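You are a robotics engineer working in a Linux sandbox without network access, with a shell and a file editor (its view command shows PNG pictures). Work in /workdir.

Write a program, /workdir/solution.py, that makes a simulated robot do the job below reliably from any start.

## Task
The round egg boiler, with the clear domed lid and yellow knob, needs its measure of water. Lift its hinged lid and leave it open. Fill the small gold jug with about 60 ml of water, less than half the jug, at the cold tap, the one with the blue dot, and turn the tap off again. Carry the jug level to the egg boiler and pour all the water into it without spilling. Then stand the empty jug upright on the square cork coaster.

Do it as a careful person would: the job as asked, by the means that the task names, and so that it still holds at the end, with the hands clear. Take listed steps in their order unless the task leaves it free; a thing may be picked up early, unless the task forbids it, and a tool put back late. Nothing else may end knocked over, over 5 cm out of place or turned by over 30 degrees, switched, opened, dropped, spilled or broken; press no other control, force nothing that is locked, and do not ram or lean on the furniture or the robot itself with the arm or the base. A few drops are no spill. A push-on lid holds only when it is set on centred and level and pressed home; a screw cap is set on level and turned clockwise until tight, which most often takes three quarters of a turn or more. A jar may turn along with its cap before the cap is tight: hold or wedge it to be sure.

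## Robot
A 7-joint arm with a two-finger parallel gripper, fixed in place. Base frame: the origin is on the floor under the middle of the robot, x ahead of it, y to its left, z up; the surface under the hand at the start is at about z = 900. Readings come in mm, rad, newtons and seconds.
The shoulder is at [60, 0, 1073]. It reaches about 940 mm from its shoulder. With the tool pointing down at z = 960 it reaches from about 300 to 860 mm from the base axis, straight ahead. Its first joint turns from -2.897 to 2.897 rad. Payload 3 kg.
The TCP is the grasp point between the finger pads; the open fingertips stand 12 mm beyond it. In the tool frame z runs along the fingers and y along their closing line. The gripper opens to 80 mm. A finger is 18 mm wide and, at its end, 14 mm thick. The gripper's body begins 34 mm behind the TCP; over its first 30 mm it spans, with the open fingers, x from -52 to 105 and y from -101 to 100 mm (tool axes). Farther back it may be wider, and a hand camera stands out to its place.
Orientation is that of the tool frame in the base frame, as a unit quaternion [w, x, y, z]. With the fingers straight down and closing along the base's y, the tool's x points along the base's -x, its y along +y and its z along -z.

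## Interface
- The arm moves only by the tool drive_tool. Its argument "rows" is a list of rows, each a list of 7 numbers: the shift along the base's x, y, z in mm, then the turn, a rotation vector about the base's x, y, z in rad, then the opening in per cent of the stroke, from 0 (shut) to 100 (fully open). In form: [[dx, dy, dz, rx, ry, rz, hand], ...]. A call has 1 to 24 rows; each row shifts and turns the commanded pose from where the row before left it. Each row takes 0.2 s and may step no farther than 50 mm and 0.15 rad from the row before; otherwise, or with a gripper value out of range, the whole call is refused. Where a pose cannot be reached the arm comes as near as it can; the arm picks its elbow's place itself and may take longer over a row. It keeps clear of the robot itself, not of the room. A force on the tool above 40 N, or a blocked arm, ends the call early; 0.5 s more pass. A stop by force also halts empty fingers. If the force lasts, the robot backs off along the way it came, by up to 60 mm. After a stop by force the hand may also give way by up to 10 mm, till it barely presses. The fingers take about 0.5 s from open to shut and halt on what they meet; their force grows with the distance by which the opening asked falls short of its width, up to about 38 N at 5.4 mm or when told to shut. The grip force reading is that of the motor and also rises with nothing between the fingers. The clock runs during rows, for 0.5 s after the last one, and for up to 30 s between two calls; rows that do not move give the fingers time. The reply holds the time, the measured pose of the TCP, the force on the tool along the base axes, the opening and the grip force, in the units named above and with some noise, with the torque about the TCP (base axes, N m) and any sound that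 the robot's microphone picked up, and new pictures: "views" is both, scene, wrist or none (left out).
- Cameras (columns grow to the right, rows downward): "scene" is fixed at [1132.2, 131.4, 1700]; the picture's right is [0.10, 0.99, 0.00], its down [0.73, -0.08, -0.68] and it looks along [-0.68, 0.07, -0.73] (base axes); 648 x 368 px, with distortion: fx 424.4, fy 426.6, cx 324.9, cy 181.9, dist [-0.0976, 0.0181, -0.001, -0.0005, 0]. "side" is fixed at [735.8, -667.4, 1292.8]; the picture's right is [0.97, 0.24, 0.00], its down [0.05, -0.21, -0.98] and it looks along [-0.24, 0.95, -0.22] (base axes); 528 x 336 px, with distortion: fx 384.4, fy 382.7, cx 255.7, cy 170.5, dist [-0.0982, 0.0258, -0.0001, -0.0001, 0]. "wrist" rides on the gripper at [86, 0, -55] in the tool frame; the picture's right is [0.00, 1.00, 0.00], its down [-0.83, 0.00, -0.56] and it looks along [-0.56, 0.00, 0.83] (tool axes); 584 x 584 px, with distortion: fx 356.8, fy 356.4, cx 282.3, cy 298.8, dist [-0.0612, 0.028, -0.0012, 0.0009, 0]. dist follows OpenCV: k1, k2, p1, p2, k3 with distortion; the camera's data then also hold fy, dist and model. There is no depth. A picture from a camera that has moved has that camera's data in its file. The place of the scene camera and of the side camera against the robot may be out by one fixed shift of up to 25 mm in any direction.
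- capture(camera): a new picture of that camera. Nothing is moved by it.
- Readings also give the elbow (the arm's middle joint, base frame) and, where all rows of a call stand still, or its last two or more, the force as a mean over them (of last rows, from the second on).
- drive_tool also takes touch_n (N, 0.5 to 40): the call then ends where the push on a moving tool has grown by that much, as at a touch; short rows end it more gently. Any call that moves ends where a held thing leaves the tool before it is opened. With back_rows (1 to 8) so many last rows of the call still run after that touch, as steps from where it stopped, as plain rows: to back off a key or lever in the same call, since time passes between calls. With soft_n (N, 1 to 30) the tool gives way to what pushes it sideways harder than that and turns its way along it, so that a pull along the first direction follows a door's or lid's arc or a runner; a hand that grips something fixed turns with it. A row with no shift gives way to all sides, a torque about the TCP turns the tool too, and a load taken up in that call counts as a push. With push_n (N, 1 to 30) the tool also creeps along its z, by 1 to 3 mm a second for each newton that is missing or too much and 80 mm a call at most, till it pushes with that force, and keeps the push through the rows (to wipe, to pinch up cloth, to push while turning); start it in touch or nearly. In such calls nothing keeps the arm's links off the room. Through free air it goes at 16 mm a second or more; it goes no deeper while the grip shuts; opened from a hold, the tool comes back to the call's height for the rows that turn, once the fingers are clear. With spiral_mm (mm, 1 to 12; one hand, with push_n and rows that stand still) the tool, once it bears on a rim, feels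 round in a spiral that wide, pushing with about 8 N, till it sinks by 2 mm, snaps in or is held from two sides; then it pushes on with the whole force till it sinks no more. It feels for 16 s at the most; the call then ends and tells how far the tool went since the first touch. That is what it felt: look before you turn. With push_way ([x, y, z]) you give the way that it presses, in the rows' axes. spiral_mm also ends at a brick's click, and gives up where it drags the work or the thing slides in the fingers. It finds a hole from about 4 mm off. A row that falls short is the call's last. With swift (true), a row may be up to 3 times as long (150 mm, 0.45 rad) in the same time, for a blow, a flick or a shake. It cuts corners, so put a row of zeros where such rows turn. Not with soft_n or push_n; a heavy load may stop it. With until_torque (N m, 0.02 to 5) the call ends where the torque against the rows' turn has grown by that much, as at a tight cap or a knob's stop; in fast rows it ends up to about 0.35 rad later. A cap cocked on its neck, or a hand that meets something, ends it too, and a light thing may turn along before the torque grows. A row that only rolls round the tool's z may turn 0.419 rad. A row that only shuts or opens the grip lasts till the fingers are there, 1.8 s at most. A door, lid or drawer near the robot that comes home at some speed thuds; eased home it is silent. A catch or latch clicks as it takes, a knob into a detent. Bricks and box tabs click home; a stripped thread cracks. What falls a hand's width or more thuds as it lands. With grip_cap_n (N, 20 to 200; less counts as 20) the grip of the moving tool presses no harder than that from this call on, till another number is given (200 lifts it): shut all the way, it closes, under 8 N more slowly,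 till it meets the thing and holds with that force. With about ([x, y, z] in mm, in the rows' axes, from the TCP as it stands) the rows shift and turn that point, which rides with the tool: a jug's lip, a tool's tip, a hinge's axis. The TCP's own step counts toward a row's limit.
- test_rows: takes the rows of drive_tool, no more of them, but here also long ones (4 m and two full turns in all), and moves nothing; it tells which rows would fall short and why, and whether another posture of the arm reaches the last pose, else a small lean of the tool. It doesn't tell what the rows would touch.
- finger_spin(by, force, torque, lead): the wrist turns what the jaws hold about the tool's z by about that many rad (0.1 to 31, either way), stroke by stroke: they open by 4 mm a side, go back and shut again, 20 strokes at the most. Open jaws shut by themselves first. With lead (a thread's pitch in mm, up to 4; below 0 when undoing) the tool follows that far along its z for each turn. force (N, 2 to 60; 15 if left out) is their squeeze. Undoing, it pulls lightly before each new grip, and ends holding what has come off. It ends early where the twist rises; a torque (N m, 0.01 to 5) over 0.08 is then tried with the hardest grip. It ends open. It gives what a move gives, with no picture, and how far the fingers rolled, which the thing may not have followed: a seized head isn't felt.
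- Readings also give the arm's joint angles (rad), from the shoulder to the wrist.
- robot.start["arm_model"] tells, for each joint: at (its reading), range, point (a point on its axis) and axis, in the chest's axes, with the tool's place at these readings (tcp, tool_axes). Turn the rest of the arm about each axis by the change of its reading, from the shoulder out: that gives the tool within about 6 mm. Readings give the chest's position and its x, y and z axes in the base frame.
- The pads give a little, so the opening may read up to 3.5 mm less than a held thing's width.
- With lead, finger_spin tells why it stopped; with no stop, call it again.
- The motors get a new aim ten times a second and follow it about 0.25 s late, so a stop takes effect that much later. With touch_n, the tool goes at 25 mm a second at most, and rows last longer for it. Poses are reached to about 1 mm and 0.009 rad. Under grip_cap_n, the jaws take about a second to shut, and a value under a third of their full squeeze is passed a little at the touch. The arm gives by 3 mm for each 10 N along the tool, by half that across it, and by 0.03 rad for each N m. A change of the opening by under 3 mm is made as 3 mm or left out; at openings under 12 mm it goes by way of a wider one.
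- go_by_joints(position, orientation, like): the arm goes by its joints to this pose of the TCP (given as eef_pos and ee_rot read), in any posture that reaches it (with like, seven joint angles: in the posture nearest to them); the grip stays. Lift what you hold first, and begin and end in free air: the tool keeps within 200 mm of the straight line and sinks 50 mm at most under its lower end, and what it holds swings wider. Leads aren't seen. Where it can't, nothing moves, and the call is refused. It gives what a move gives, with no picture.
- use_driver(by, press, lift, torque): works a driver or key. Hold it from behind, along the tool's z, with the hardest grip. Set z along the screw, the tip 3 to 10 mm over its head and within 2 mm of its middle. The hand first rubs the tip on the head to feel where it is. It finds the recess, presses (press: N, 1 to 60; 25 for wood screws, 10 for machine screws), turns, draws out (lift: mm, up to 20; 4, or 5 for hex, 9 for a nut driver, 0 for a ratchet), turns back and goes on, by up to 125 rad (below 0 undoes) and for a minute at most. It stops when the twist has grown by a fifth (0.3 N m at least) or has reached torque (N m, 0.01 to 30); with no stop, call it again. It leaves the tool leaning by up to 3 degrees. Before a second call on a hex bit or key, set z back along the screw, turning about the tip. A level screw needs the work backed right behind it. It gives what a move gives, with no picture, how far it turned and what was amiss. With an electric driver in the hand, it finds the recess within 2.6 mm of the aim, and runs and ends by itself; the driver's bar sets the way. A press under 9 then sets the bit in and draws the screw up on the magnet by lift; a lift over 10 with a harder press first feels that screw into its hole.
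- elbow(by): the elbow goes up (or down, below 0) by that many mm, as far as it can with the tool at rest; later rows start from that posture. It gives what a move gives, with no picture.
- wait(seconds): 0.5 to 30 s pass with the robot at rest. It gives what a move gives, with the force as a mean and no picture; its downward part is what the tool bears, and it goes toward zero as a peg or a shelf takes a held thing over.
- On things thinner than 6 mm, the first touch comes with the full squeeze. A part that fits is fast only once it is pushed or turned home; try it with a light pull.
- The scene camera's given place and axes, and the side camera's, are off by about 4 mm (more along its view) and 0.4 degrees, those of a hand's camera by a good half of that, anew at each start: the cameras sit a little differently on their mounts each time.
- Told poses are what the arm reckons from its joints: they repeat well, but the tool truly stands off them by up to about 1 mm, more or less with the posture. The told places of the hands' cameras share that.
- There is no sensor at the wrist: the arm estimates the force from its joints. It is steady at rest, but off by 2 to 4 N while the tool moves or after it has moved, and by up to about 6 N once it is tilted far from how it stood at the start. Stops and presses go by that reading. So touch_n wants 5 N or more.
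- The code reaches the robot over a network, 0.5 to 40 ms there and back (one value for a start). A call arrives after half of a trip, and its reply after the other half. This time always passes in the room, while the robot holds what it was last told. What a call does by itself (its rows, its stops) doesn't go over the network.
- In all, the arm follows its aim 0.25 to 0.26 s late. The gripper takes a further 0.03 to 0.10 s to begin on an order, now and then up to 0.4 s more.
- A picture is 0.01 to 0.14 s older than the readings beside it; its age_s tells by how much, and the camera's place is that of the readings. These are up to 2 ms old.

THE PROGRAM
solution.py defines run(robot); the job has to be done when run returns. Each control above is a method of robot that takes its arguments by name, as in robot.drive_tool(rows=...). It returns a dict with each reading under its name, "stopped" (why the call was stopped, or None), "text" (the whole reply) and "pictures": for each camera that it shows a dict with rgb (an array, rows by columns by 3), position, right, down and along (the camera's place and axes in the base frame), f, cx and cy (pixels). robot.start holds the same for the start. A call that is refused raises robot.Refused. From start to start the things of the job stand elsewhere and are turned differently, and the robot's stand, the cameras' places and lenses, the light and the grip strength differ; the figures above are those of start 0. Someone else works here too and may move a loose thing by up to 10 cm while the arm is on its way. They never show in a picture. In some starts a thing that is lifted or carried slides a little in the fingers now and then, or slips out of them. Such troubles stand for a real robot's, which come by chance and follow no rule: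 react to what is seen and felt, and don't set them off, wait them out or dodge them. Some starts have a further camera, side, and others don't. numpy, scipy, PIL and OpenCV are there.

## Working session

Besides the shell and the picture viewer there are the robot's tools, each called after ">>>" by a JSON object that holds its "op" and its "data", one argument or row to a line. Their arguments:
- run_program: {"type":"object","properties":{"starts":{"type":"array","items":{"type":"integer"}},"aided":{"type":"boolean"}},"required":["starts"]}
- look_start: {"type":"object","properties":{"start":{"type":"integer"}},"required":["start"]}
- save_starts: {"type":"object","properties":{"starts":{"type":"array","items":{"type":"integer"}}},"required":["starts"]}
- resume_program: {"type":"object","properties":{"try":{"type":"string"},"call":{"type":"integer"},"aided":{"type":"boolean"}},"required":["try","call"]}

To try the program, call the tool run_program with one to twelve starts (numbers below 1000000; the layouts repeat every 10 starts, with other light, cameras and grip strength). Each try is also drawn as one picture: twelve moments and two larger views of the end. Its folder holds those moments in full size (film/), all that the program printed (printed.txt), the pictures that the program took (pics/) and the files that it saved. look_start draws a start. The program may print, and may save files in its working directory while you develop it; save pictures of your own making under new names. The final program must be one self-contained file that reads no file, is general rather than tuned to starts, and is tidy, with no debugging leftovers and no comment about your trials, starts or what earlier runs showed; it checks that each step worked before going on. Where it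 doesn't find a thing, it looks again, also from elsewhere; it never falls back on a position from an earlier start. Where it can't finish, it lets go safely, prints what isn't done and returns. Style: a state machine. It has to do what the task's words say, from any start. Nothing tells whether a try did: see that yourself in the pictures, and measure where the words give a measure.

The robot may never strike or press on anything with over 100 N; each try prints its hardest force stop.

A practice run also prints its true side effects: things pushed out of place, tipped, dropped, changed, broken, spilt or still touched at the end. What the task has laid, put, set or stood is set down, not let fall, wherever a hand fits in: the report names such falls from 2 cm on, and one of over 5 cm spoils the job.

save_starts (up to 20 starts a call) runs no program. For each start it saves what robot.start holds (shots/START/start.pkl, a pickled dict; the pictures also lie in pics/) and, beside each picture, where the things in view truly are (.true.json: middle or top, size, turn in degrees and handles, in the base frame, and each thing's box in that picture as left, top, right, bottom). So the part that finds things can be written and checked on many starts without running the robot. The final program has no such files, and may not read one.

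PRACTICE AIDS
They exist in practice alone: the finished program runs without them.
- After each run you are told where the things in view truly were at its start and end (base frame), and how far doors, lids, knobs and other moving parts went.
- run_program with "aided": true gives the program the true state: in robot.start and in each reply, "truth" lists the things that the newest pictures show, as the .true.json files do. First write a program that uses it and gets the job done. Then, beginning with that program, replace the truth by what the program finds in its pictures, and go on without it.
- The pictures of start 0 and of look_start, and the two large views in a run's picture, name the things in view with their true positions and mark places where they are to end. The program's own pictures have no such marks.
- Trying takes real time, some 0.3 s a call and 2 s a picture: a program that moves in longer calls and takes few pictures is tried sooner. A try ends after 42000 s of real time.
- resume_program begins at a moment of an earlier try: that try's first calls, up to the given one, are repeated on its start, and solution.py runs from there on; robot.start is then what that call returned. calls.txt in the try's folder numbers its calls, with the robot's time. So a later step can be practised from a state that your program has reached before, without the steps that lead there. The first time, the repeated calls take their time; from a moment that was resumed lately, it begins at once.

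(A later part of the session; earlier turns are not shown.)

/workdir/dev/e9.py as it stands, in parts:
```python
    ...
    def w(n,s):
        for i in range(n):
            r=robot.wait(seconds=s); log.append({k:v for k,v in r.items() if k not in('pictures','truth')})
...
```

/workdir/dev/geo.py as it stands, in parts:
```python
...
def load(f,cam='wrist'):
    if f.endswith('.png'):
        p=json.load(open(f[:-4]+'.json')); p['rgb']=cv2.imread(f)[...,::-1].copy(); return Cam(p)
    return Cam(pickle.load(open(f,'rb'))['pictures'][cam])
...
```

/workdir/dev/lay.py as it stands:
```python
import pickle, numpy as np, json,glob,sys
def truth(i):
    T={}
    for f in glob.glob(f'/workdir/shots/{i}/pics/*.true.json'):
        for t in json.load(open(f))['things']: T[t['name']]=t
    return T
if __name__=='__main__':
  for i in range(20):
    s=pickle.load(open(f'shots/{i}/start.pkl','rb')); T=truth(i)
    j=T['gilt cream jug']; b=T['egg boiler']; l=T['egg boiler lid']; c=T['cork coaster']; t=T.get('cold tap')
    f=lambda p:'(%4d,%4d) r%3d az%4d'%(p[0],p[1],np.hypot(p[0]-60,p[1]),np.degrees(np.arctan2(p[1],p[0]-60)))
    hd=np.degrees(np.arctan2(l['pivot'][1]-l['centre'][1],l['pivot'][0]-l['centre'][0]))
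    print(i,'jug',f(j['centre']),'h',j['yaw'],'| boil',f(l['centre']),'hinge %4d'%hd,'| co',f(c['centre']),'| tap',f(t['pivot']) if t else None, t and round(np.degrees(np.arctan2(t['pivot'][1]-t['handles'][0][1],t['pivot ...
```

View /workdir/dev/m.png

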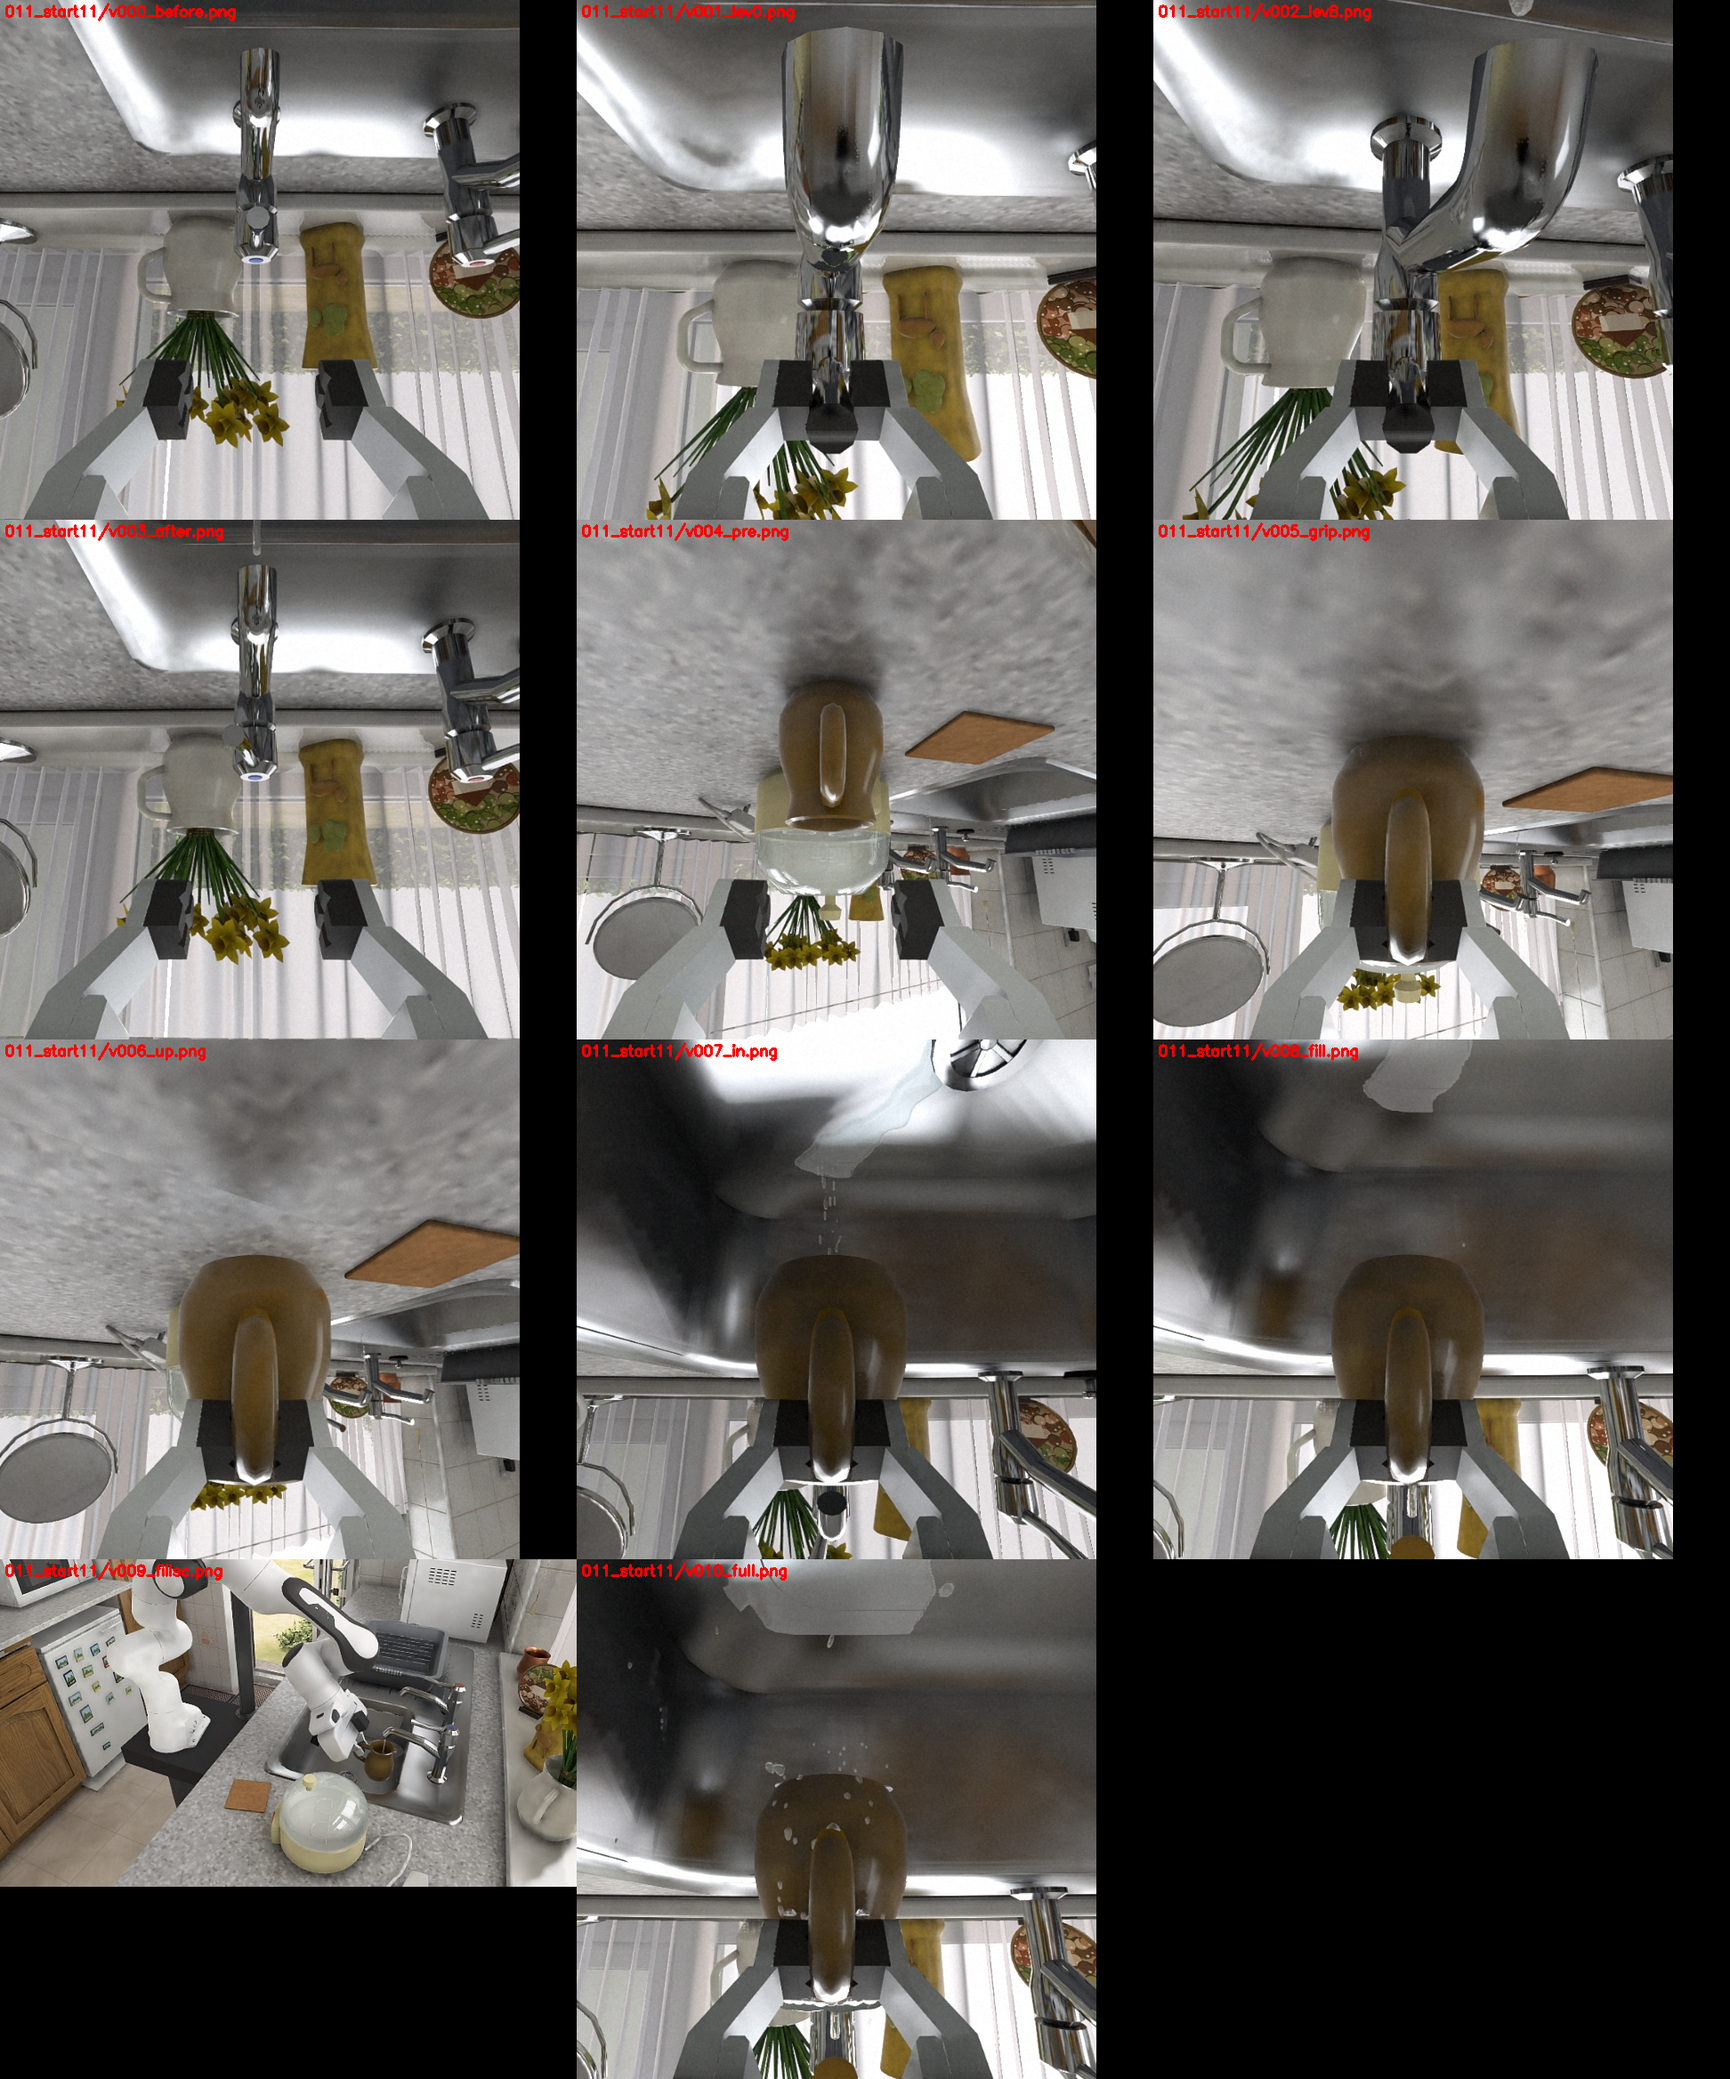

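```bash
mkdir -p /workdir/src; cd /workdir; cat > src/a_geo.py <<'E'
"""Give the egg boiler its measure of water.

A state machine (class Job) runs the steps.  Things are found with the wrist camera,
motions are chosen by simulating the arm among the known obstacles, and the water is
weighed with the arm's force reading.  Lengths are mm, angles degrees unless noted.
Poses are 4 x 4 matrices in the base frame.
"""
from collections import Counter, namedtuple
from itertools import product

import cv2
import numpy as np
from scipy.spatial.transform import Rotation

TOP = 900.0                       # height of the worktop
SHOULDER = np.array([60.0, 0.0])
MEASURE = 60.0                    # ml

# Jug frame: origin under its axis, x toward the spout.
SPOUT = (36.0, 0.0, 84.0)
JUG_PROFILE = [(0, 23), (6, 29), (16, 34), (28, 35.5), (42, 33.5), (56, 28), (68, 24.5),
               (77, 26), (84, 28.5)]                              # height, radius
JUG_HANDLE = [(-27, 73), (-42, 76), (-54, 73), (-63, 64), (-65, 53), (-59, 42), (-47, 33),
              (-34, 28)]                                          # x, z of its centre line

# Boiler frame: origin under its centre, x toward the hinge.
BOILER_RADIUS, BOILER_RIM = 85.0, 70.0
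HINGE = (90.0, 0.0, 72.0)
KNOB = (-28.0, 0.0, 159.0)
SWITCH = (-97.0, 0.0, 32.0)

# Tap frame: origin under the cold tap's pillar, x toward the wall, y toward the hot tap.
HOT_TAP = (6.0, 190.0)
DOT_HEIGHT = 153.0
LEVER = (-75.0, 0.0, 149.0)
OUTLET = (-135.0, 0.0, 85.0)
BASIN = (-383.0, -88.0, -105.0, 270.0)                            # x from, to, y from, to
TRICKLE = 9.5                     # turn of the lever that gives a thin stream

COASTER_SIDE, COASTER_HEIGHT = 90.0, 5.0


class Trouble(Exception):
    """A step did not go as it should."""


# ---------------------------------------------------------------------------- geometry

def shift(x=0.0, y=0.0, z=0.0):
    """Translation; like turn and tool, it takes arrays and then gives a stack of poses."""
    x, y, z = np.broadcast_arrays(x, y, z)
    pose = np.tile(np.eye(4), x.shape + (1, 1))
    pose[..., 0, 3], pose[..., 1, 3], pose[..., 2, 3] = x, y, z
    return pose


def turn(axis, degrees):
    angle = np.radians(degrees)
    i, j = {"x": (1, 2), "y": (2, 0), "z": (0, 1)}[axis]
    pose = np.tile(np.eye(4), np.shape(angle) + (1, 1))
    pose[..., i, i] = pose[..., j, j] = np.cos(angle)
    pose[..., j, i], pose[..., i, j] = np.sin(angle), -np.sin(angle)
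    return pose


def tool(tilt, roll=0.0):
    """The tool pointing down, tilted toward x; unrolled, its camera is on the near side."""
    return turn("y", 180.0 - np.asarray(tilt)) @ turn("z", roll)


def standing(x, y, yaw, z=TOP):
    return shift(x, y, z) @ turn("z", yaw)


def turned_about(point, axis, degrees):
    return shift(*point) @ turn(axis, degrees) @ shift(*np.negative(point))


def place(pose, points):
    """Points given in the frame of pose, as points of the base frame."""
    points = np.asarray(points, float)
    if points.ndim == 1:
        return pose[..., :3, :3] @ points + pose[..., :3, 3]
    return points @ np.swapaxes(pose[..., :3, :3], -1, -2) + pose[..., None, :3, 3]


def seen_from(pose, points):
    """Coordinates (x, y, z) of base points in the frame of pose."""
    return np.moveaxis((points - pose[:3, 3]) @ pose[:3, :3], -1, 0)


def heading(vector):
    return np.degrees(np.arctan2(vector[..., 1], vector[..., 0]))


def bearing(point):
    """Direction from the shoulder to a point."""
    return heading(np.asarray(point)[..., :2] - SHOULDER)


def yaw_of(pose):
    return heading(pose[..., :3, 0])


def wrap(degrees):
    return (degrees + 180.0) % 360.0 - 180.0


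def apart(a, b):
    """Horizontal distance between two poses."""
    return float(np.linalg.norm(a[:2, 3] - b[:2, 3]))


def twist(start, end):
    """Rotation vector (rad, base axes) that turns one pose into the other."""
    change = end[..., :3, :3] @ np.swapaxes(start[..., :3, :3], -1, -2)
    return Rotation.from_matrix(change).as_rotvec()


def to_corner(a, b):
    """Signed distance to the region in which both a and b are negative."""
    return np.hypot(np.maximum(a, 0), np.maximum(b, 0)) + np.minimum(np.maximum(a, b), 0)


def to_segment(points, a, b):
    along = np.clip((points - a) @ (b - a) / ((b - a) @ (b - a)), 0, 1)
    return np.linalg.norm(points - a - along[..., None] * (b - a), axis=-1)


E
cat > src/b_plan.py <<'E'
# ---------------------------------------------------------------------------- planning

class World:
    """What is known of the things, and how far a point is from the nearest of them."""

    def __init__(self):
        self.taps = self.boiler = self.jug = self.coaster = None
        self.lid = 0.0
        self.lever = 0.0

    def clearance(self, points, lid=None, jug=True):
        height = points[..., 2] - TOP
        column = to_corner(np.linalg.norm(points[..., :2] - SHOULDER, axis=-1) - 140, height - 290)
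        gaps = [column]
        if self.taps is None:
            gaps.append(height)
        else:
            gaps += self._sink_gaps(points, height)
        if self.boiler is not None:
            gaps += self._boiler_gaps(points, height, self.lid if lid is None else lid)
        if self.jug is not None and jug:
            x, y, _ = seen_from(self.jug, points)
            gaps.append(to_corner(np.hypot(x - np.clip(x, -35, 0), y) - 36, height - 86))
        return np.minimum.reduce(gaps)

    def _sink_gaps(self, points, height):
        x, y, _ = seen_from(self.taps, points)
        inside = np.minimum.reduce([x - BASIN[0], BASIN[1] - x, y - BASIN[2], BASIN[3] - y])
        over_basin = np.where(height > 0, np.hypot(inside, height), np.minimum(inside, height + 155))
        gaps = [np.where(inside > 0, over_basin, height),
                to_corner(60 - x, height - 400),                  # what stands on the sill
                200 - x,                                          # the window
                to_corner(330 - y, height - 140)]                 # the draining board
        for tap, lever in ((self.taps, self.lever), (self.taps @ shift(*HOT_TAP), 0.0)):
            for frame, a, b, radius in ((tap, (0, 0, 0), (0, 0, 135), 22),
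                                        (tap, (0, 0, 70), (-120, 0, 106), 14),
                                        (tap, (-120, 0, 106), (-134, 0, 97), 13),
                                        (tap @ turn("z", lever), (0, 0, 140), (-84, 0, 150), 8)):
                gaps.append(to_segment(points, place(frame, a), place(frame, b)) - radius)
        if self.boiler is not None:                               # stores along the wall
            beyond = seen_from(self.taps, self.boiler[:3, 3])[1] - 200
            gaps.append(to_corner(to_corner(y - beyond, -130 - x), height - 330))
        return gaps

    def _boiler_gaps(self, points, height, lid):
        x, y, _ = seen_from(self.boiler, points)
        gaps = [to_corner(np.hypot(x, y) - BOILER_RADIUS, height - BOILER_RIM),
                to_corner(np.hypot(x + 72, y) - 38, height - 50)]
        cos, sin = np.cos(np.radians(lid)), np.sin(np.radians(lid))
        x, z = x - HINGE[0], height - HINGE[2]
        x, z = cos * x - sin * z + HINGE[0], sin * x + cos * z    # in the lid's own frame
        gaps.append(np.maximum(np.sqrt(x * x + y * y + z * z) - BOILER_RADIUS - 2, -z))
        gaps.append(np.sqrt((x - KNOB[0]) ** 2 + y * y + (z + HINGE[2] - KNOB[2]) ** 2) - 14)
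        return gaps


class Kinematics:
    """The arm's model, for many postures at once."""

    def __init__(self, start):
        model = start["arm_model"]
        chest = np.array(start["chest position"], float)
        self.zero = np.array(model["at"])
        self.low, self.high = np.array(model["range"]).T
        self.low[3] = 0.47                                        # the arm is stretched here
        self.points = np.array(model["point"]) + chest
        self.axes = np.array(model["axis"]) / np.linalg.norm(model["axis"], axis=1)[:, None]
        self.screws = np.zeros((7, 4, 4))
        for screw, axis, point in zip(self.screws, self.axes, self.points):
            screw[:3, :3] = np.cross(np.eye(3), axis)
            screw[:3, 3] = np.cross(point, axis)
        self.tcp = shift(*(np.array(model["tcp"]) + chest))
        self.tcp[:3, :3] = Rotation.from_matrix(np.array(model["tool_axes"]).T).as_matrix()

    def forward(self, joints):
        """Pose of the tool, and a point on each joint's axis with that axis."""
        pose = np.tile(np.eye(4), (len(joints), 1, 1))
        points, axes = [], []
        for i, screw in enumerate(self.screws):
            points.append(place(pose, self.points[i]))
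            axes.append(pose[:, :3, :3] @ self.axes[i])
            angle = (joints[:, i] - self.zero[i])[:, None, None]
            pose = pose @ (np.eye(4) + np.sin(angle) * screw + (1 - np.cos(angle)) * (screw @ screw))
        return pose @ self.tcp, np.stack(points, 1), np.stack(axes, 1)

    def reach(self, joints, goals, rounds):
        """Least joint motion toward the goals, as the robot makes it; also the miss."""
        for step in range(rounds + 1):
            pose, points, axes = self.forward(joints)
            error = np.hstack([(goals - pose)[:, :3, 3] / 300, twist(pose, goals)])
            if step == rounds:
                return joints, 300 * np.linalg.norm(error, axis=1), points
            levers = pose[:, None, :3, 3] - points
            columns = np.concatenate([np.cross(axes, levers) / 300, axes], 2)
            gram = np.swapaxes(columns, 1, 2) @ columns + 1e-3 * np.eye(6)
            change = (columns @ np.linalg.solve(gram, error[..., None]))[..., 0]
            change /= np.maximum(1, np.abs(change).max(1, keepdims=True) / 0.4)
            joints = np.clip(joints + change, self.low, self.high)

    def postures(self, goals, swing):
        """An elbow-up posture for each goal, with the elbow swung to a side."""
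        joints = np.tile([swing, 0.3, -swing, 1.5, 0.0, 1.4, 0.0], (len(goals), 1))
        joints[:, 0] += np.radians(bearing(place(goals, (0, 0, -207))))
        between = np.swapaxes(self.forward(joints)[0][:, :3, :3], 1, 2) @ goals[:, :3, :3]
        roll = np.arctan2(between[:, 1, 0] - between[:, 0, 1], between[:, 0, 0] + between[:, 1, 1])
        middle = (self.low[6] + self.high[6]) / 2
        joints[:, 6] = (roll - middle + np.pi) % (2 * np.pi) - np.pi + middle
        return self.reach(np.clip(joints, self.low, self.high), goals, 16)[0]


# A way to do something: tool poses, a cost, the choices behind it, the lid's angle at each
# pose where it moves, the jug's pose in the tool where it is held, the first posture.
Route = namedtuple("Route", "poses cost choice lid held joints", defaults=(0.0, None, None, None, None))


class Planner:
    """Ranks routes by clearance, by distance from the joints' ends and by joint travel."""

    HAND = np.array([(0, y, z, 33) for y in (-72, -36, 0, 36, 72) for z in (-66, -98)]
                    + [(-30, 0, -56, 24), (50, 0, -75, 20), (84, 0, -57, 27),
                       (0, 0, -145, 52), (0, 0, -207, 62), (0, 0, -255, 55)], float)
    FINGERS = np.array([(0, y, -8, 20) for y in (-40, 0, 40)], float)
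    JUG = np.array([(0, 0, 43, 36), (4, 0, 66, 28)], float)
    FOREARM = np.array([(0.3, 75), (0.55, 75), (0.8, 85), (1.0, 85)])   # share of its length, radius

    def __init__(self, start, world):
        self.model = Kinematics(start)
        self.world = world

    def rank(self, routes, joints=None, near=None, jug=True):
        """The workable routes, best first.

        They begin in the posture joints, else in one that is picked here and is, if possible,
        close to near.  Without jug, the standing jug does not count as an obstacle.
        """
        if not routes:
            return []
        poses = np.array([route.poses for route in routes])
        gaps = self._tool_gaps(routes, poses, jug)
        costs = np.array([route.cost for route in routes]) + 3 * self._crowding(gaps)
        span = np.linalg.norm(place(poses, (0, 0, -207)) - self.model.points[0], axis=-1)
        alive = np.flatnonzero((gaps.min(1) > 4) & (span.max(1) < 805))
        if not len(alive):
            return []
        if joints is None:
            first = np.vstack([self.model.postures(poses[alive, 0], swing) for swing in (-0.8, 0, 0.8)])
            alive = np.tile(alive, 3)
        else:
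            first = np.tile(joints, (len(alive), 1))
        costs = costs[alive] + self._tracking_cost(first, poses[alive], jug)
        if near is not None:
            costs += 0.15 * np.linalg.norm(first - near, axis=1)
        best = {}
        for i in np.argsort(costs):
            if np.isfinite(costs[i]) and alive[i] not in best:
                best[alive[i]] = routes[alive[i]]._replace(cost=costs[i], joints=first[i])
        return list(best.values())

    def transit(self, start, goal):
        """Postures that lead the empty hand from one posture to another through free air."""
        ways = []
        for out, back in product(self._escapes(start), self._escapes(goal)):
            stops = np.array([start] + out + back[::-1] + [goal])
            joints = np.vstack([np.linspace(a, b, 16) for a, b in zip(stops, stops[1:])])
            pose, points, _ = self.model.forward(joints)
            gaps = np.minimum(self._gaps(pose, np.vstack([self.HAND, self.FINGERS])),
                              self._forearm_gaps(points))
            if gaps.min() > min(35, gaps[0] - 2, gaps[-1] - 2):
                ways.append((np.abs(np.diff(stops, axis=0)).max(1).sum() + 0.3 * len(stops), stops))
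        if not ways:
            raise Trouble("no free way for the arm")
        return min(ways, key=lambda way: way[0])[1]

    def _escapes(self, joints):
        wrist = self.model.forward(joints[None])[1][0, 4]
        raised = joints - [0, 0.35, 0, 0, 0, 0, 0]
        ready = np.array([np.radians(bearing(wrist)), -0.35, 0, 1.65, 0, 1.7, joints[6]])
        return [[], [raised], [ready], [raised, ready]]

    def _gaps(self, frames, spheres, **state):
        return (self.world.clearance(place(frames, spheres[:, :3]), **state) - spheres[:, 3]).min(-1)

    def _tool_gaps(self, routes, poses, jug):
        lid = None if routes[0].lid is None else np.array([route.lid for route in routes])[..., None]
        gaps = self._gaps(poses, self.HAND, lid=lid, jug=jug)
        if routes[0].held is not None:
            held = np.array([route.held for route in routes])[:, None]
            gaps = np.minimum(gaps, self._gaps(poses @ held, self.JUG, jug=False))
        return gaps

    def _forearm_gaps(self, points, jug=True):
        elbow, wrist = points[:, None, 3], points[:, None, 4]
        centres = elbow + (wrist - elbow) * self.FOREARM[:, :1]
        return (self.world.clearance(centres, jug=jug) - self.FOREARM[:, 1]).min(-1)

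    @staticmethod
    def _crowding(gaps):
        tight = np.clip(1 - gaps / 35, 0, 1) ** 2
        return tight.max(-1) + tight.mean(-1)

    def _tracking_cost(self, joints, poses, jug):
        worst_miss, travel, margins, gaps = 0.0, 0.0, [], []
        for goals in np.swapaxes(poses, 0, 1):
            moved, miss, points = self.model.reach(joints, goals, 3)
            travel = travel + np.linalg.norm(moved - joints, axis=1)
            joints, worst_miss = moved, np.maximum(worst_miss, miss)
            margins.append(np.minimum(joints - self.model.low, self.model.high - joints).min(1))
            gaps.append(self._forearm_gaps(points, jug))
        margin, gaps = np.min(margins, 0), np.transpose(gaps)
        cost = 0.15 * travel + 4 * np.clip(1 - margin / 0.5, 0, 1) ** 2 + 2 * self._crowding(gaps)
        return np.where((worst_miss < 3) & (margin > 0.1) & (gaps.min(1) > 0), cost, np.inf)


# ---------------------------------------------------------------------------- routes

APPROACH = shift(z=-np.array([110.0, 80.0, 55.0, 28.0, 0.0]))

# The tool's pose in the jug's frame, the opening to come with (%), the width when held.
Grip = namedtuple("Grip", "pose opening width")
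HANDLE_GRIPS = [Grip(shift(x, 0, z) @ tool(tilt, roll), 50, (7, 17))
                for (x, z, tilt), roll in product([(-47, 72, 15), (-50, 71, 30), (-52, 70, 45)], (0, 180))]
NECK_GRIPS = [Grip(shift(z=68) @ turn("z", side) @ tool(tilt), 100, (42, 64))
              for side, tilt in product((-45, 0, 45, 135, 180, 225), (0, 25, 45))]


def knob_routes(world):
    """Lift the lid by its knob, as far as the arm can follow it."""
    share = np.r_[np.zeros(len(APPROACH) - 1), np.linspace(0, 1, 13), 1]
    back = np.concatenate([APPROACH, shift(z=np.r_[np.zeros(12), -70])])
    routes = []
    for end, first, last, roll in product((91, 56, 50, 44, 38), (0, 15, 30), range(-75, 31, 15), (0, 180)):
        if abs(last + end) <= 70:
            lid = share * end
            knob = place(turned_about(HINGE, "y", lid), KNOB)
            poses = world.boiler @ shift(*knob.T) @ tool(first + share * (last - first), roll) @ back
            cost = (0 if end > 90 else 2 + (56 - end) / 12) + abs(last + end - first) / 100
            routes.append(Route(poses, cost, end, lid))
    return routes


def push_routes(world):
    """Reach under the half open lid with shut fingers and push its rim up and back."""
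    share = np.r_[0, 0, np.linspace(0, 1, 9), 1]
    lid = (world.lid - 7) * (1 - share) + 90 * share
    back = shift(z=np.r_[-70, -35, np.zeros(9), -70])
    routes = []
    for side, first, last, roll in product(range(-60, 61, 15), (80, 70, 60), (60, 45, 30), (0, 180)):
        if first + world.lid >= 110:
            rim = place(turned_about(HINGE, "y", lid), (-BOILER_RADIUS, 0, HINGE[2]))
            aim = turn("z", side) @ tool(first + share * (last - first)) @ shift(9, 0, 3) @ turn("z", roll)
            cost = (side / 45) ** 2 + (last - 30) / 60
            routes.append(Route(world.boiler @ shift(*rim.T) @ aim @ back, cost, None, np.maximum(lid, world.lid)))
    return routes


def lever_pose(world, angle, tilt):
    return world.taps @ turn("z", angle) @ shift(*LEVER) @ tool(tilt)


def lever_routes(world):
    routes = []
    for tilt in (20, 30, 40):
        grip = lever_pose(world, world.lever, tilt)
        sweep = lever_pose(world, np.array([-5.0, 2 * TRICKLE]), tilt)
        routes.append(Route(np.concatenate([grip @ APPROACH, sweep]), (40 - tilt) / 40, tilt))
    return routes


def look_routes(mount, target, slant, distance, side=0.0):
    """Put the camera at a distance from the target, looking about slant off the vertical."""
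    routes = []
    for more, aside, high in product((0, 10, 20), range(-60, 61, 30), (5, 20)):
        ray = shift(*target) @ turn("z", bearing(target) + side + aside) @ turn("y", -slant - more)
        camera = ray @ shift(z=distance) @ tool(high) @ turn("z", 90)
        routes.append(Route([camera @ np.linalg.inv(mount)], more / 10 + abs(aside) / 60))
    return routes


def fill_ends(world):
    """Jug poses down into the basin beside the stream and on to under it."""
    under = world.taps @ shift(OUTLET[0] - 5, 0, OUTLET[2] - SPOUT[2] - 28)
    steps = shift([-65, -65, 0], 0, [70, 0, 0])
    return [Route(under @ turn("z", yaw) @ steps, abs(yaw) / 120) for yaw in range(-60, 61, 15)]


def pour_ends(world):
    """Jug poses that tip it over its spout, with the spout kept low over the boiler."""
    pitch = np.array([0, 20, 40, 55, 70, 85, 100, 112, 124.0])
    front = [(radius - SPOUT[0], 0, height - SPOUT[2]) for height, radius in JUG_PROFILE]
    hang = np.maximum(-place(turn("y", pitch), front)[..., 2].min(1), 0)
    tipping = shift(z=BOILER_RIM + 22 + hang) @ turn("y", pitch) @ shift(*np.negative(SPOUT))
    spots = [(0, 0), (-20, 0), (-36, 0), (-24, 24), (-24, -24), (0, 30), (0, -30)]
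    return [Route(world.boiler @ shift(x, y) @ turn("z", yaw) @ shift(-8) @ tipping, (np.hypot(x, y) / 40) ** 2)
            for (x, y), yaw in product(spots, range(0, 360, 15))]


def stand_ends(point, cost=0.0, preference=0.0):
    """Jug poses down onto a point; the preference is for the handle toward the robot."""
    return [Route(standing(*point[:2], bearing(point) + yaw, point[2] + np.array([35.0, 15.0, 0.0])),
                  cost + preference * (yaw / 90) ** 2) for yaw in range(-180, 180, 30)]


def parking_ends(world):
    """Jug poses down onto free places along the front of the worktop, beside the sink."""
    ends = []
    for x, y in product((-410, -360, -310), range(-200, -601, -50)):
        spot = world.taps @ shift(x, y)
        behind = seen_from(world.boiler, spot[:3, 3])[0] > 40     # where the cord lies
        room = apart(spot, world.boiler)
        reach = np.linalg.norm(spot[:2, 3] - SHOULDER)
        if apart(spot, world.coaster) > 110 and room > (280 if behind else 170) and 350 < reach < 720:
            cost = -y / 500 + max(0, 260 - room) / 60 + abs(reach - 560) / 200
            ends += stand_ends(spot[:3, 3], cost, 0.6)
    return ends


def carry_legs(start, end):
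    """Level ways for the jug from one pose to another, with their costs."""
    share = np.linspace(0, 1, 10)
    points = np.array([start[:2, 3], end[:2, 3]])
    (near, far), (first, last) = np.linalg.norm(points - SHOULDER, axis=1), bearing(points)
    angle = np.radians(first + share * wrap(last - first))
    short = wrap(yaw_of(end) - yaw_of(start))
    for height, bow, spin in product((35, 95, 160, 290), (0, 90, 180), (short, short - np.copysign(360, short))):
        radius = near + share * (far - near) - bow * np.sin(np.pi * share)
        across = standing(SHOULDER[0] + radius * np.cos(angle), SHOULDER[1] + radius * np.sin(angle),
                          yaw_of(start) + share * spin, TOP + height)
        yield np.concatenate([[start], across]), height / 120 + bow / 180


def carry_routes(planner, grips, start, ends, joints=None, near=None):
    """Ranked routes that take the jug from start through one of the ends.

    With joints the jug is held already; without, the routes begin with the approach to it.
    """
    routes = []
    for grip in grips:
        held = np.linalg.inv(grip.pose)
        approach = start @ grip.pose @ APPROACH if joints is None else np.zeros((0, 4, 4))
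        if joints is None and not planner.rank([Route(approach)], jug=False):
            continue
        goals = [Route(end.poses @ grip.pose, end.cost, end, held=held) for end in ends]
        for end in [goal.choice for goal in planner.rank(goals, jug=False)[:12]]:
            for leg, cost in carry_legs(start, end.poses[0]):
                poses = np.concatenate([approach, leg @ grip.pose, end.poses @ grip.pose])
                routes.append(Route(poses, end.cost + cost, (grip, leg, end.poses), held=held))
    return planner.rank(routes, joints, near, jug=False)


E
cat > dev/tp.py <<'E'
import sys,time,pickle; sys.path.insert(0,'/workdir/dev')
import numpy as np
exec(open('/workdir/src/a_geo.py').read()+open('/workdir/src/b_plan.py').read())
from lay import truth
np.set_printoptions(precision=2,suppress=True,linewidth=200)
TAPS={0:(648,506,45),1:(100,816,90),2:(100,816,90),3:(766,-250,0),4:(507,790,45),5:(50,766,90),6:(295,861,45),7:(507,790,45),8:(150,766,90),9:(766,-350,0)}
def world(i):
    T=truth(i); w=World(); j=T['gilt cream jug']; l=T['egg boiler lid']; c=T['cork coaster']
    y=j['yaw']+180; w.jug=standing(j['centre'][0],j['centre'][1],y)@shift(17.5)
    w.boiler=standing(*l['centre'][:2],heading(np.subtract(l['pivot'],l['centre']))); w.coaster=standing(*c['centre'][:2],c['yaw'])
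    w.taps=standing(*TAPS[i%10]); return w
def gd(g): 
    z=g.pose[:3,2]; return 'tilt%d roll%d side%d'%(round(np.degrees(np.arccos(-z[2]))),0 if g.pose[2,0]<=1e-6 else 180,heading(z))
if __name__=='__main__':
  for i in map(int,sys.argv[1:]):
    st=pickle.load(open(f'/workdir/shots/{i}/start.pkl','rb')); w=world(i); P=Planner(st,w); print('=== L',i)
    t=time.time(); r=P.rank(knob_routes(w)); print('knob',len(r),r and (round(r[0].cost,2),r[0].choice,r[0].joints),round(time.time()-t,1))
    if r and r[0].choice<90:
        w.lid=r[0].choice; r=P.rank(push_routes(w)); print('push',len(r),r and (round(r[0].cost,2),wrap(heading(r[0].poses[0][:3,2])-yaw_of(w.boiler)),np.degrees(np.arccos(-r[0].poses[[0,-1],2,2])),r[0].joints))
    w.lid=91
    r=P.rank(lever_routes(w)); print('lever',[(round(x.cost,2),x.choice) for x in r])
    t=time.time(); r=carry_routes(P,HANDLE_GRIPS,w.jug,fill_ends(w)); print('fill',len(r),r and (round(r[0].cost,2),gd(r[0].choice[0]),r[0].choice[1][1,2,3],wrap(yaw_of(r[0].choice[2][0])-yaw_of(w.taps)),r[0].joints),round(time.time()-t,1))
    if not r:
        t=time.time(); r=carry_routes(P,NECK_GRIPS,w.jug,parking_ends(w)); print('G0',len(r),r and (round(r[0].cost,2),gd(r[0].choice[0]),r[0].choice[2][-1,:3,3]),round(time.time()-t,1))
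        if not r: continue
        w.jug=r[0].choice[2][-1]; r=carry_routes(P,HANDLE_GRIPS,w.jug,fill_ends(w)); print('fill',len(r),r and (round(r[0].cost,2),gd(r[0].choice[0])))
    q=r[0].joints[None]
    for p in r[0].poses: q=P.model.reach(q,p[None],3)[0]
    g,_,e=r[0].choice; q=P.model.reach(q,(e[0]@g.pose)[None],6)[0]
    t=time.time(); r=carry_routes(P,[g],e[0],parking_ends(w),q[0]); w.jug=r[0].choice[2][-1]; print('park',len(r),round(r[0].cost,2),seen_from(w.taps,w.jug[:3,3]),wrap(yaw_of(w.jug)-bearing(w.jug[:3,3])),round(time.time()-t,1))
    t=time.time(); r=carry_routes(P,HANDLE_GRIPS,w.jug,pour_ends(w)); print('pour',len(r),r and (round(r[0].cost,2),gd(r[0].choice[0]),r[0].choice[1][1,2,3],'delta',wrap(yaw_of(r[0].choice[2][0])-bearing(w.boiler[:3,3])),seen_from(w.boiler,place(r[0].choice[2][-1],SPOUT)),r[0].joints),round(time.time()-t,1))
E
OMP_NUM_THREADS=1 python3 dev/tp.py 0 1 2 3 4 5 6 7 8 9 2>&1 | sed 's/np.float64//g'
```

```text
=== L 0
knob 27 ((4.73), 44, array([-0.27,  0.09,  0.73,  1.87, -0.6 ,  0.96, -1.9 ])) 0.2
push 35 ((1.07), (0.0), array([70., 30.]), array([-0.21,  0.1 ,  0.83,  2.17, -1.62,  1.04, -0.99]))
lever [((1.2), 40), ((1.22), 30), ((1.28), 20)]
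fill 0 [] 0.1
G0 670 ((3.85), 'tilt0 roll0 side-44', array([640.93, -66.76, 900.  ])) 4.1
fill 85 ((3.49), 'tilt30 roll0 side0')
park 94 3.79 [-410. -350.    0.] 30.0 0.3
pour 0 [] 0.4
=== L 1
knob 12 ((5.03), 38, array([ 0.87,  0.01,  0.08,  1.97,  0.5 ,  0.86, -1.09])) 0.2
push 17 ((2.03), (0.0), array([80., 60.]), array([ 1.79,  0.11, -1.06,  2.33,  1.9 ,  1.15,  0.76]))
lever [((1.16), 40), ((1.2), 30), ((1.27), 20)]
fill 125 ((3.52), 'tilt30 roll0 side0', (995.0), (0.0), array([-0.41,  0.13,  0.95,  2.03,  0.48,  1.08, -1.8 ])) 1.1
park 65 4.38 [-410. -400.    0.] 0.0 0.3
pour 20 ((5.22), 'tilt15 roll0 side0', (995.0), 'delta', (127.90151708460706), array([-36.,  -8.,  92.]), array([ 0.75, -0.2 , -0.  ,  2.35,  0.  ,  0.72,  0.  ])) 0.7
=== L 2
knob 116 ((1.99), 91, array([ 1.52,  0.67, -0.74,  0.98,  0.43,  1.62, -1.93])) 0.4
lever []
fill 63 ((3.44), 'tilt30 roll0 side0', (935.0), (0.0), array([ 0.44,  0.31,  0.07,  1.66,  0.4 ,  1.5 , -2.29])) 0.7
park 71 4.2 [-410. -300.    0.] 60.0 0.3
pour 0 [] 0.4
=== L 3
knob 0 [] 0.2
lever [((1.08), 40), ((1.19), 30), ((1.28), 20)]
fill 118 ((3.52), 'tilt30 roll0 side0', (935.0), (0.0), array([-1.62,  0.66,  0.11,  1.17,  0.46,  1.43, -1.83])) 1.0
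park 105 3.43 [-410. -200.    0.] 30.0 0.3
pour 0 [] 0.4
=== L 4
knob 2 ((6.27), 38, array([ 1.26,  0.61, -0.84,  1.32, -0.  ,  1.1 , -2.11])) 0.2
push 10 ((1.94), (0.0), array([80., 45.]), array([ 1.71,  0.85, -1.13,  1.75, -0.95,  0.75, -1.1 ]))
lever [((1.09), 40), ((1.17), 30), ((1.38), 20)]
fill 157 ((3.3), 'tilt30 roll0 side0', (935.0), (0.0), array([ 0.52,  0.59, -0.67,  1.34,  0.56,  1.82, -2.75])) 1.3
park 71 3.26 [-310. -200.    0.] 30.0 0.3
pour 0 [] 0.4
=== L 5
knob 0 [] 0.1
lever [((1.23), 30), ((1.29), 20), ((1.32), 40)]
fill 67 ((3.79), 'tilt30 roll0 side0', (935.0), (30.0), array([ 0.36,  0.62,  0.07,  1.19,  0.39,  1.64, -2.2 ])) 0.8
park 109 4.01 [-410. -450.    0.] 30.0 0.3
pour 0 [] 0.4
=== L 6
knob 39 ((4.59), 44, array([ 0.97, -0.06, -0.07,  2.05, -0.53,  0.87, -1.99])) 0.2
push 39 ((1.13), (0.0), array([70., 30.]), array([-0.2 , -0.19,  1.19,  2.33, -1.55,  0.77, -0.95]))
lever [((1.06), 40), ((1.16), 30), ((1.59), 20)]
fill 140 ((3.16), 'tilt30 roll0 side0', (935.0), (0.0), array([-0.35, -0.5 ,  0.81,  2.43,  0.84,  1.42, -2.26])) 1.4
park 124 3.27 [-310. -200.    0.] -30.0 0.4
pour 0 [] 0.5
=== L 7
knob 69 ((3.57), 56, array([ 0.33,  0.42,  0.63,  1.41, -0.76,  1.52, -1.3 ])) 0.2
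push 74 ((0.95), (0.0), array([60., 30.]), array([ 0.56,  0.48,  0.5 ,  1.49, -1.2 ,  1.67, -1.11]))
lever [((1.09), 40), ((1.17), 30), ((1.39), 20)]
fill 117 ((3.04), 'tilt45 roll180 side0', (935.0), (0.0), array([ 0.85, -0.19, -0.05,  2.4 , -0.73,  1.38, -0.84])) 0.8
park 80 3.67 [-310. -200.    0.] -30.0 0.2
pour 0 [] 0.3
=== L 8
knob 7 ((5.45), 38, array([ 0.76,  0.14,  0.07,  1.84,  0.37,  0.75, -0.75])) 0.1
push 20 ((2.58), (0.0), array([80., 30.]), array([ 1.83,  0.24, -1.14,  2.25,  2.25,  0.96, -2.39]))
lever [((1.18), 40), ((1.22), 30), ((1.28), 20)]
fill 101 ((3.58), 'tilt30 roll0 side0', (995.0), (15.0), array([ 0.39,  0.48,  0.14,  1.51,  0.48,  0.93, -1.29])) 0.6
park 106 3.66 [-360. -200.    0.] 60.0 0.2
pour 4 ((7.89), 'tilt30 roll0 side0', (995.0), 'delta', (-79.7207015206749), array([-21.93,  31.73,  92.  ]), array([ 1.47, -0.46, -0.83,  2.49,  0.23,  0.85, -1.47])) 0.4
=== L 9
knob 6 ((5.04), 38, array([-1.11,  0.14,  0.09,  1.8 ,  0.46,  0.86, -1.02])) 0.1
push 18 ((2.03), (0.0), array([80., 60.]), array([-0.45,  0.21, -0.78,  2.2 ,  1.97,  1.12,  0.8 ]))
lever [((1.06), 40), ((1.17), 30), ((1.27), 20)]
fill 0 [] 0.0
G0 0 [] 0.0
```

```bash
cd /workdir; cat > dev/tq.py <<'E'
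import sys; sys.path.insert(0,'/workdir/dev')
from tp import *
def diag(P,routes,jug=False,n=12):
    poses=np.array([r.poses for r in routes]); gaps=P._tool_gaps(routes,poses,jug)
    span=np.linalg.norm(place(poses,(0,0,-207))-P.model.points[0],axis=-1)
    out=[]
    for sw in (-.8,0,.8):
        q=P.model.postures(poses[:,0],sw); ms=[];mg=[];fg=[];Q=[]
        for g in np.swapaxes(poses,0,1):
            q,miss,pts=P.model.reach(q,g,3); ms.append(miss); mg.append(np.minimum(q-P.model.low,P.model.high-q)); fg.append(P._forearm_gaps(pts,jug)); Q.append(q)
        out.append((np.array(ms).T,np.min(mg,0),np.array(fg).T,np.array(Q)))
    for i,r in enumerate(routes):
        o=min(out,key=lambda o:o[0][i].max())
        print(r.choice,'gap %.0f@%d'%(gaps[i].min(),gaps[i].argmin()),'span %.0f@%d'%(span[i].max(),span[i].argmax()),'miss %.0f@%d'%(o[0][i].max(),o[0][i].argmax()),'margin',o[1][i],'fore %.0f@%d'%(o[2][i].min(),o[2][i].argmin()))
if __name__=='__main__':
  i=int(sys.argv[1]); st=pickle.load(open(f'/workdir/shots/{i}/start.pkl','rb')); w=world(i); P=Planner(st,w); w.lid=91
  for g in [HANDLE_GRIPS[0],HANDLE_GRIPS[4]]:
    print(gd(g)); E=pour_ends(w)[48:72]
    diag(P,[Route(e.poses@g.pose,0,round(wrap(yaw_of(e.poses[0])-bearing(w.boiler[:3,3]))),held=np.linalg.inv(g.pose)) for e in E])
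E
OMP_NUM_THREADS=1 python3 dev/tq.py 0
```

```text
tilt15 roll0 side0
-43 gap -83@8 span 846@8 miss 171@8 margin [2.55 0.   0.8  0.   2.46 0.61 0.17] fore -64@6
-28 gap -75@7 span 874@8 miss 346@8 margin [2.48 0.   0.44 0.   2.58 0.19 0.  ] fore -34@6
-13 gap -60@7 span 891@8 miss 569@8 margin [2.35 0.   0.38 0.   1.64 0.04 0.  ] fore -132@6
2 gap -49@8 span 897@8 miss 246@8 margin [1.69 0.   0.9  0.   1.26 0.   0.05] fore -88@7
17 gap -74@8 span 892@8 miss 398@8 margin [1.78 0.   0.3  0.   1.5  0.03 0.  ] fore -132@6
32 gap -82@8 span 875@8 miss 319@8 margin [2.31 0.   0.1  0.   2.43 0.11 1.34] fore -52@7
47 gap -71@8 span 847@8 miss 177@8 margin [1.96 0.   0.79 0.   2.46 0.59 1.73] fore 6@8
62 gap -42@8 span 810@8 miss 110@7 margin [1.94 0.   1.02 0.   2.38 0.82 1.88] fore 5@8
77 gap -21@0 span 764@8 miss 0@2 margin [1.76 0.39 1.87 0.51 2.08 1.22 1.88] fore -60@8
92 gap -47@8 span 712@8 miss 0@1 margin [1.97 0.85 2.55 0.92 1.44 1.19 1.81] fore -55@8
107 gap -49@8 span 745@0 miss 0@2 margin [2.42 1.03 2.09 0.79 1.   1.11 1.82] fore -17@8
122 gap -34@0 span 776@0 miss 0@1 margin [2.51 0.88 2.12 0.5  0.84 1.27 1.59] fore 34@8
137 gap -45@0 span 801@0 miss 10@1 margin [1.81 0.7  2.38 0.   0.84 1.18 1.21] fore 54@0
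152 gap -34@0 span 820@0 miss 47@0 margin [2.02 0.66 2.49 0.   0.48 0.93 0.99] fore 27@0
167 gap -34@0 span 832@0 miss 129@8 margin [1.28 0.   1.22 0.   1.78 0.   0.75] fore 17@0
-178 gap -32@0 span 837@0 miss 436@8 margin [2.48 0.63 2.77 0.   2.83 0.   0.51] fore -48@8
-163 gap -21@0 span 833@0 miss 278@8 margin [2.06 0.62 1.69 0.   2.16 0.   0.  ] fore -51@8
-148 gap -2@0 span 821@0 miss 740@7 margin [2.4  0.66 1.92 0.   0.   0.63 0.  ] fore 74@8
-133 gap 22@8 span 803@0 miss 115@8 margin [1.72 0.   1.3  0.   1.7  0.67 0.  ] fore 39@6
-118 gap -7@8 span 777@0 miss 0@1 margin [1.98 0.86 2.1  0.48 0.82 1.28 0.01] fore 77@8
-103 gap -29@8 span 747@0 miss 0@2 margin [1.87 1.02 2.09 0.78 0.99 1.12 0.24] fore 67@6
-88 gap -42@8 span 712@0 miss 0@1 margin [2.32 0.86 2.55 0.94 1.44 1.2  0.23] fore 39@6
-73 gap -60@7 span 762@8 miss 0@2 margin [2.33 0.4  1.86 0.55 2.08 1.25 0.3 ] fore 9@6
-58 gap -75@7 span 808@8 miss 117@7 margin [2.52 0.   1.06 0.   2.37 0.82 0.32] fore -82@7
tilt45 roll0 side0
-43 gap -81@8 span 851@8 miss 169@8 margin [2.56 0.27 1.51 0.   1.76 0.6  0.3 ] fore -62@7
-28 gap -69@8 span 880@8 miss 253@8 margin [2.21 0.22 1.57 0.   1.77 0.29 0.51] fore -39@6
-13 gap -50@8 span 897@8 miss 288@8 margin [1.88 0.04 1.49 0.   2.53 0.05 0.57] fore -103@8
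2 gap -58@8 span 904@8 miss 296@6 margin [2.09 0.27 1.77 0.   2.13 0.   1.65] fore -52@7
17 gap -84@8 span 898@8 miss 288@8 margin [1.29 0.04 1.54 0.   2.57 0.05 2.17] fore -106@8
32 gap -92@8 span 881@8 miss 255@8 margin [1.58 0.22 1.58 0.   1.78 0.28 2.1 ] fore 8@8
47 gap -81@8 span 852@8 miss 172@8 margin [1.96 0.27 1.52 0.   1.76 0.58 1.88] fore 56@8
62 gap -51@8 span 814@8 miss 92@8 margin [1.99 0.26 1.55 0.   1.8  0.85 1.72] fore 34@8
77 gap -21@0 span 766@8 miss 0@1 margin [1.81 0.62 1.99 0.51 1.85 1.3  1.6 ] fore 1@8
92 gap -47@0 span 724@0 miss 0@2 margin [2.07 1.05 2.67 0.9  1.74 1.4  1.62] fore 31@8
107 gap -63@0 span 780@0 miss 0@1 margin [2.45 0.73 2.03 0.41 1.35 1.37 1.76] fore 71@8
122 gap -56@0 span 828@0 miss 79@0 margin [2.61 0.52 2.13 0.   1.22 1.03 1.53] fore 3@0
137 gap -60@0 span 868@0 miss 163@0 margin [2.49 0.48 2.26 0.   1.04 0.87 1.26] fore -65@0
152 gap -56@0 span 898@0 miss 227@0 margin [2.29 0.45 2.43 0.   0.74 0.71 1.  ] fore -37@0
167 gap -63@0 span 916@0 miss 271@0 margin [2.08 0.42 2.3  0.   0.29 0.59 0.75] fore -12@0
-178 gap -55@0 span 922@0 miss 287@0 margin [2.49 0.41 2.78 0.   2.85 0.   0.51] fore 8@0
-163 gap -81@0 span 917@0 miss 656@8 margin [2.45 0.42 1.95 0.   0.28 0.44 0.  ] fore 26@0
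-148 gap -89@0 span 899@0 miss 596@8 margin [2.36 0.44 2.42 0.   0.64 0.71 0.  ] fore 53@0
-133 gap -77@0 span 870@0 miss 550@8 margin [2.25 0.47 2.26 0.   0.98 0.87 0.  ] fore 68@0
-118 gap -48@0 span 831@0 miss 84@0 margin [2.03 0.52 2.14 0.   1.21 1.02 0.  ] fore 58@0
-103 gap -30@8 span 782@0 miss 0@1 margin [1.88 0.71 2.03 0.36 1.35 1.34 0.18] fore 65@0
-88 gap -45@8 span 727@0 miss 0@2 margin [1.62 0.98 1.99 0.91 1.45 1.21 0.27] fore 60@8
-73 gap -50@8 span 764@8 miss 0@8 margin [2.09 0.79 2.7  0.5  1.8  1.11 0.12] fore 31@8
-58 gap -69@8 span 812@8 miss 91@8 margin [2.57 0.26 1.57 0.   1.81 0.86 0.14] fore -60@8
```

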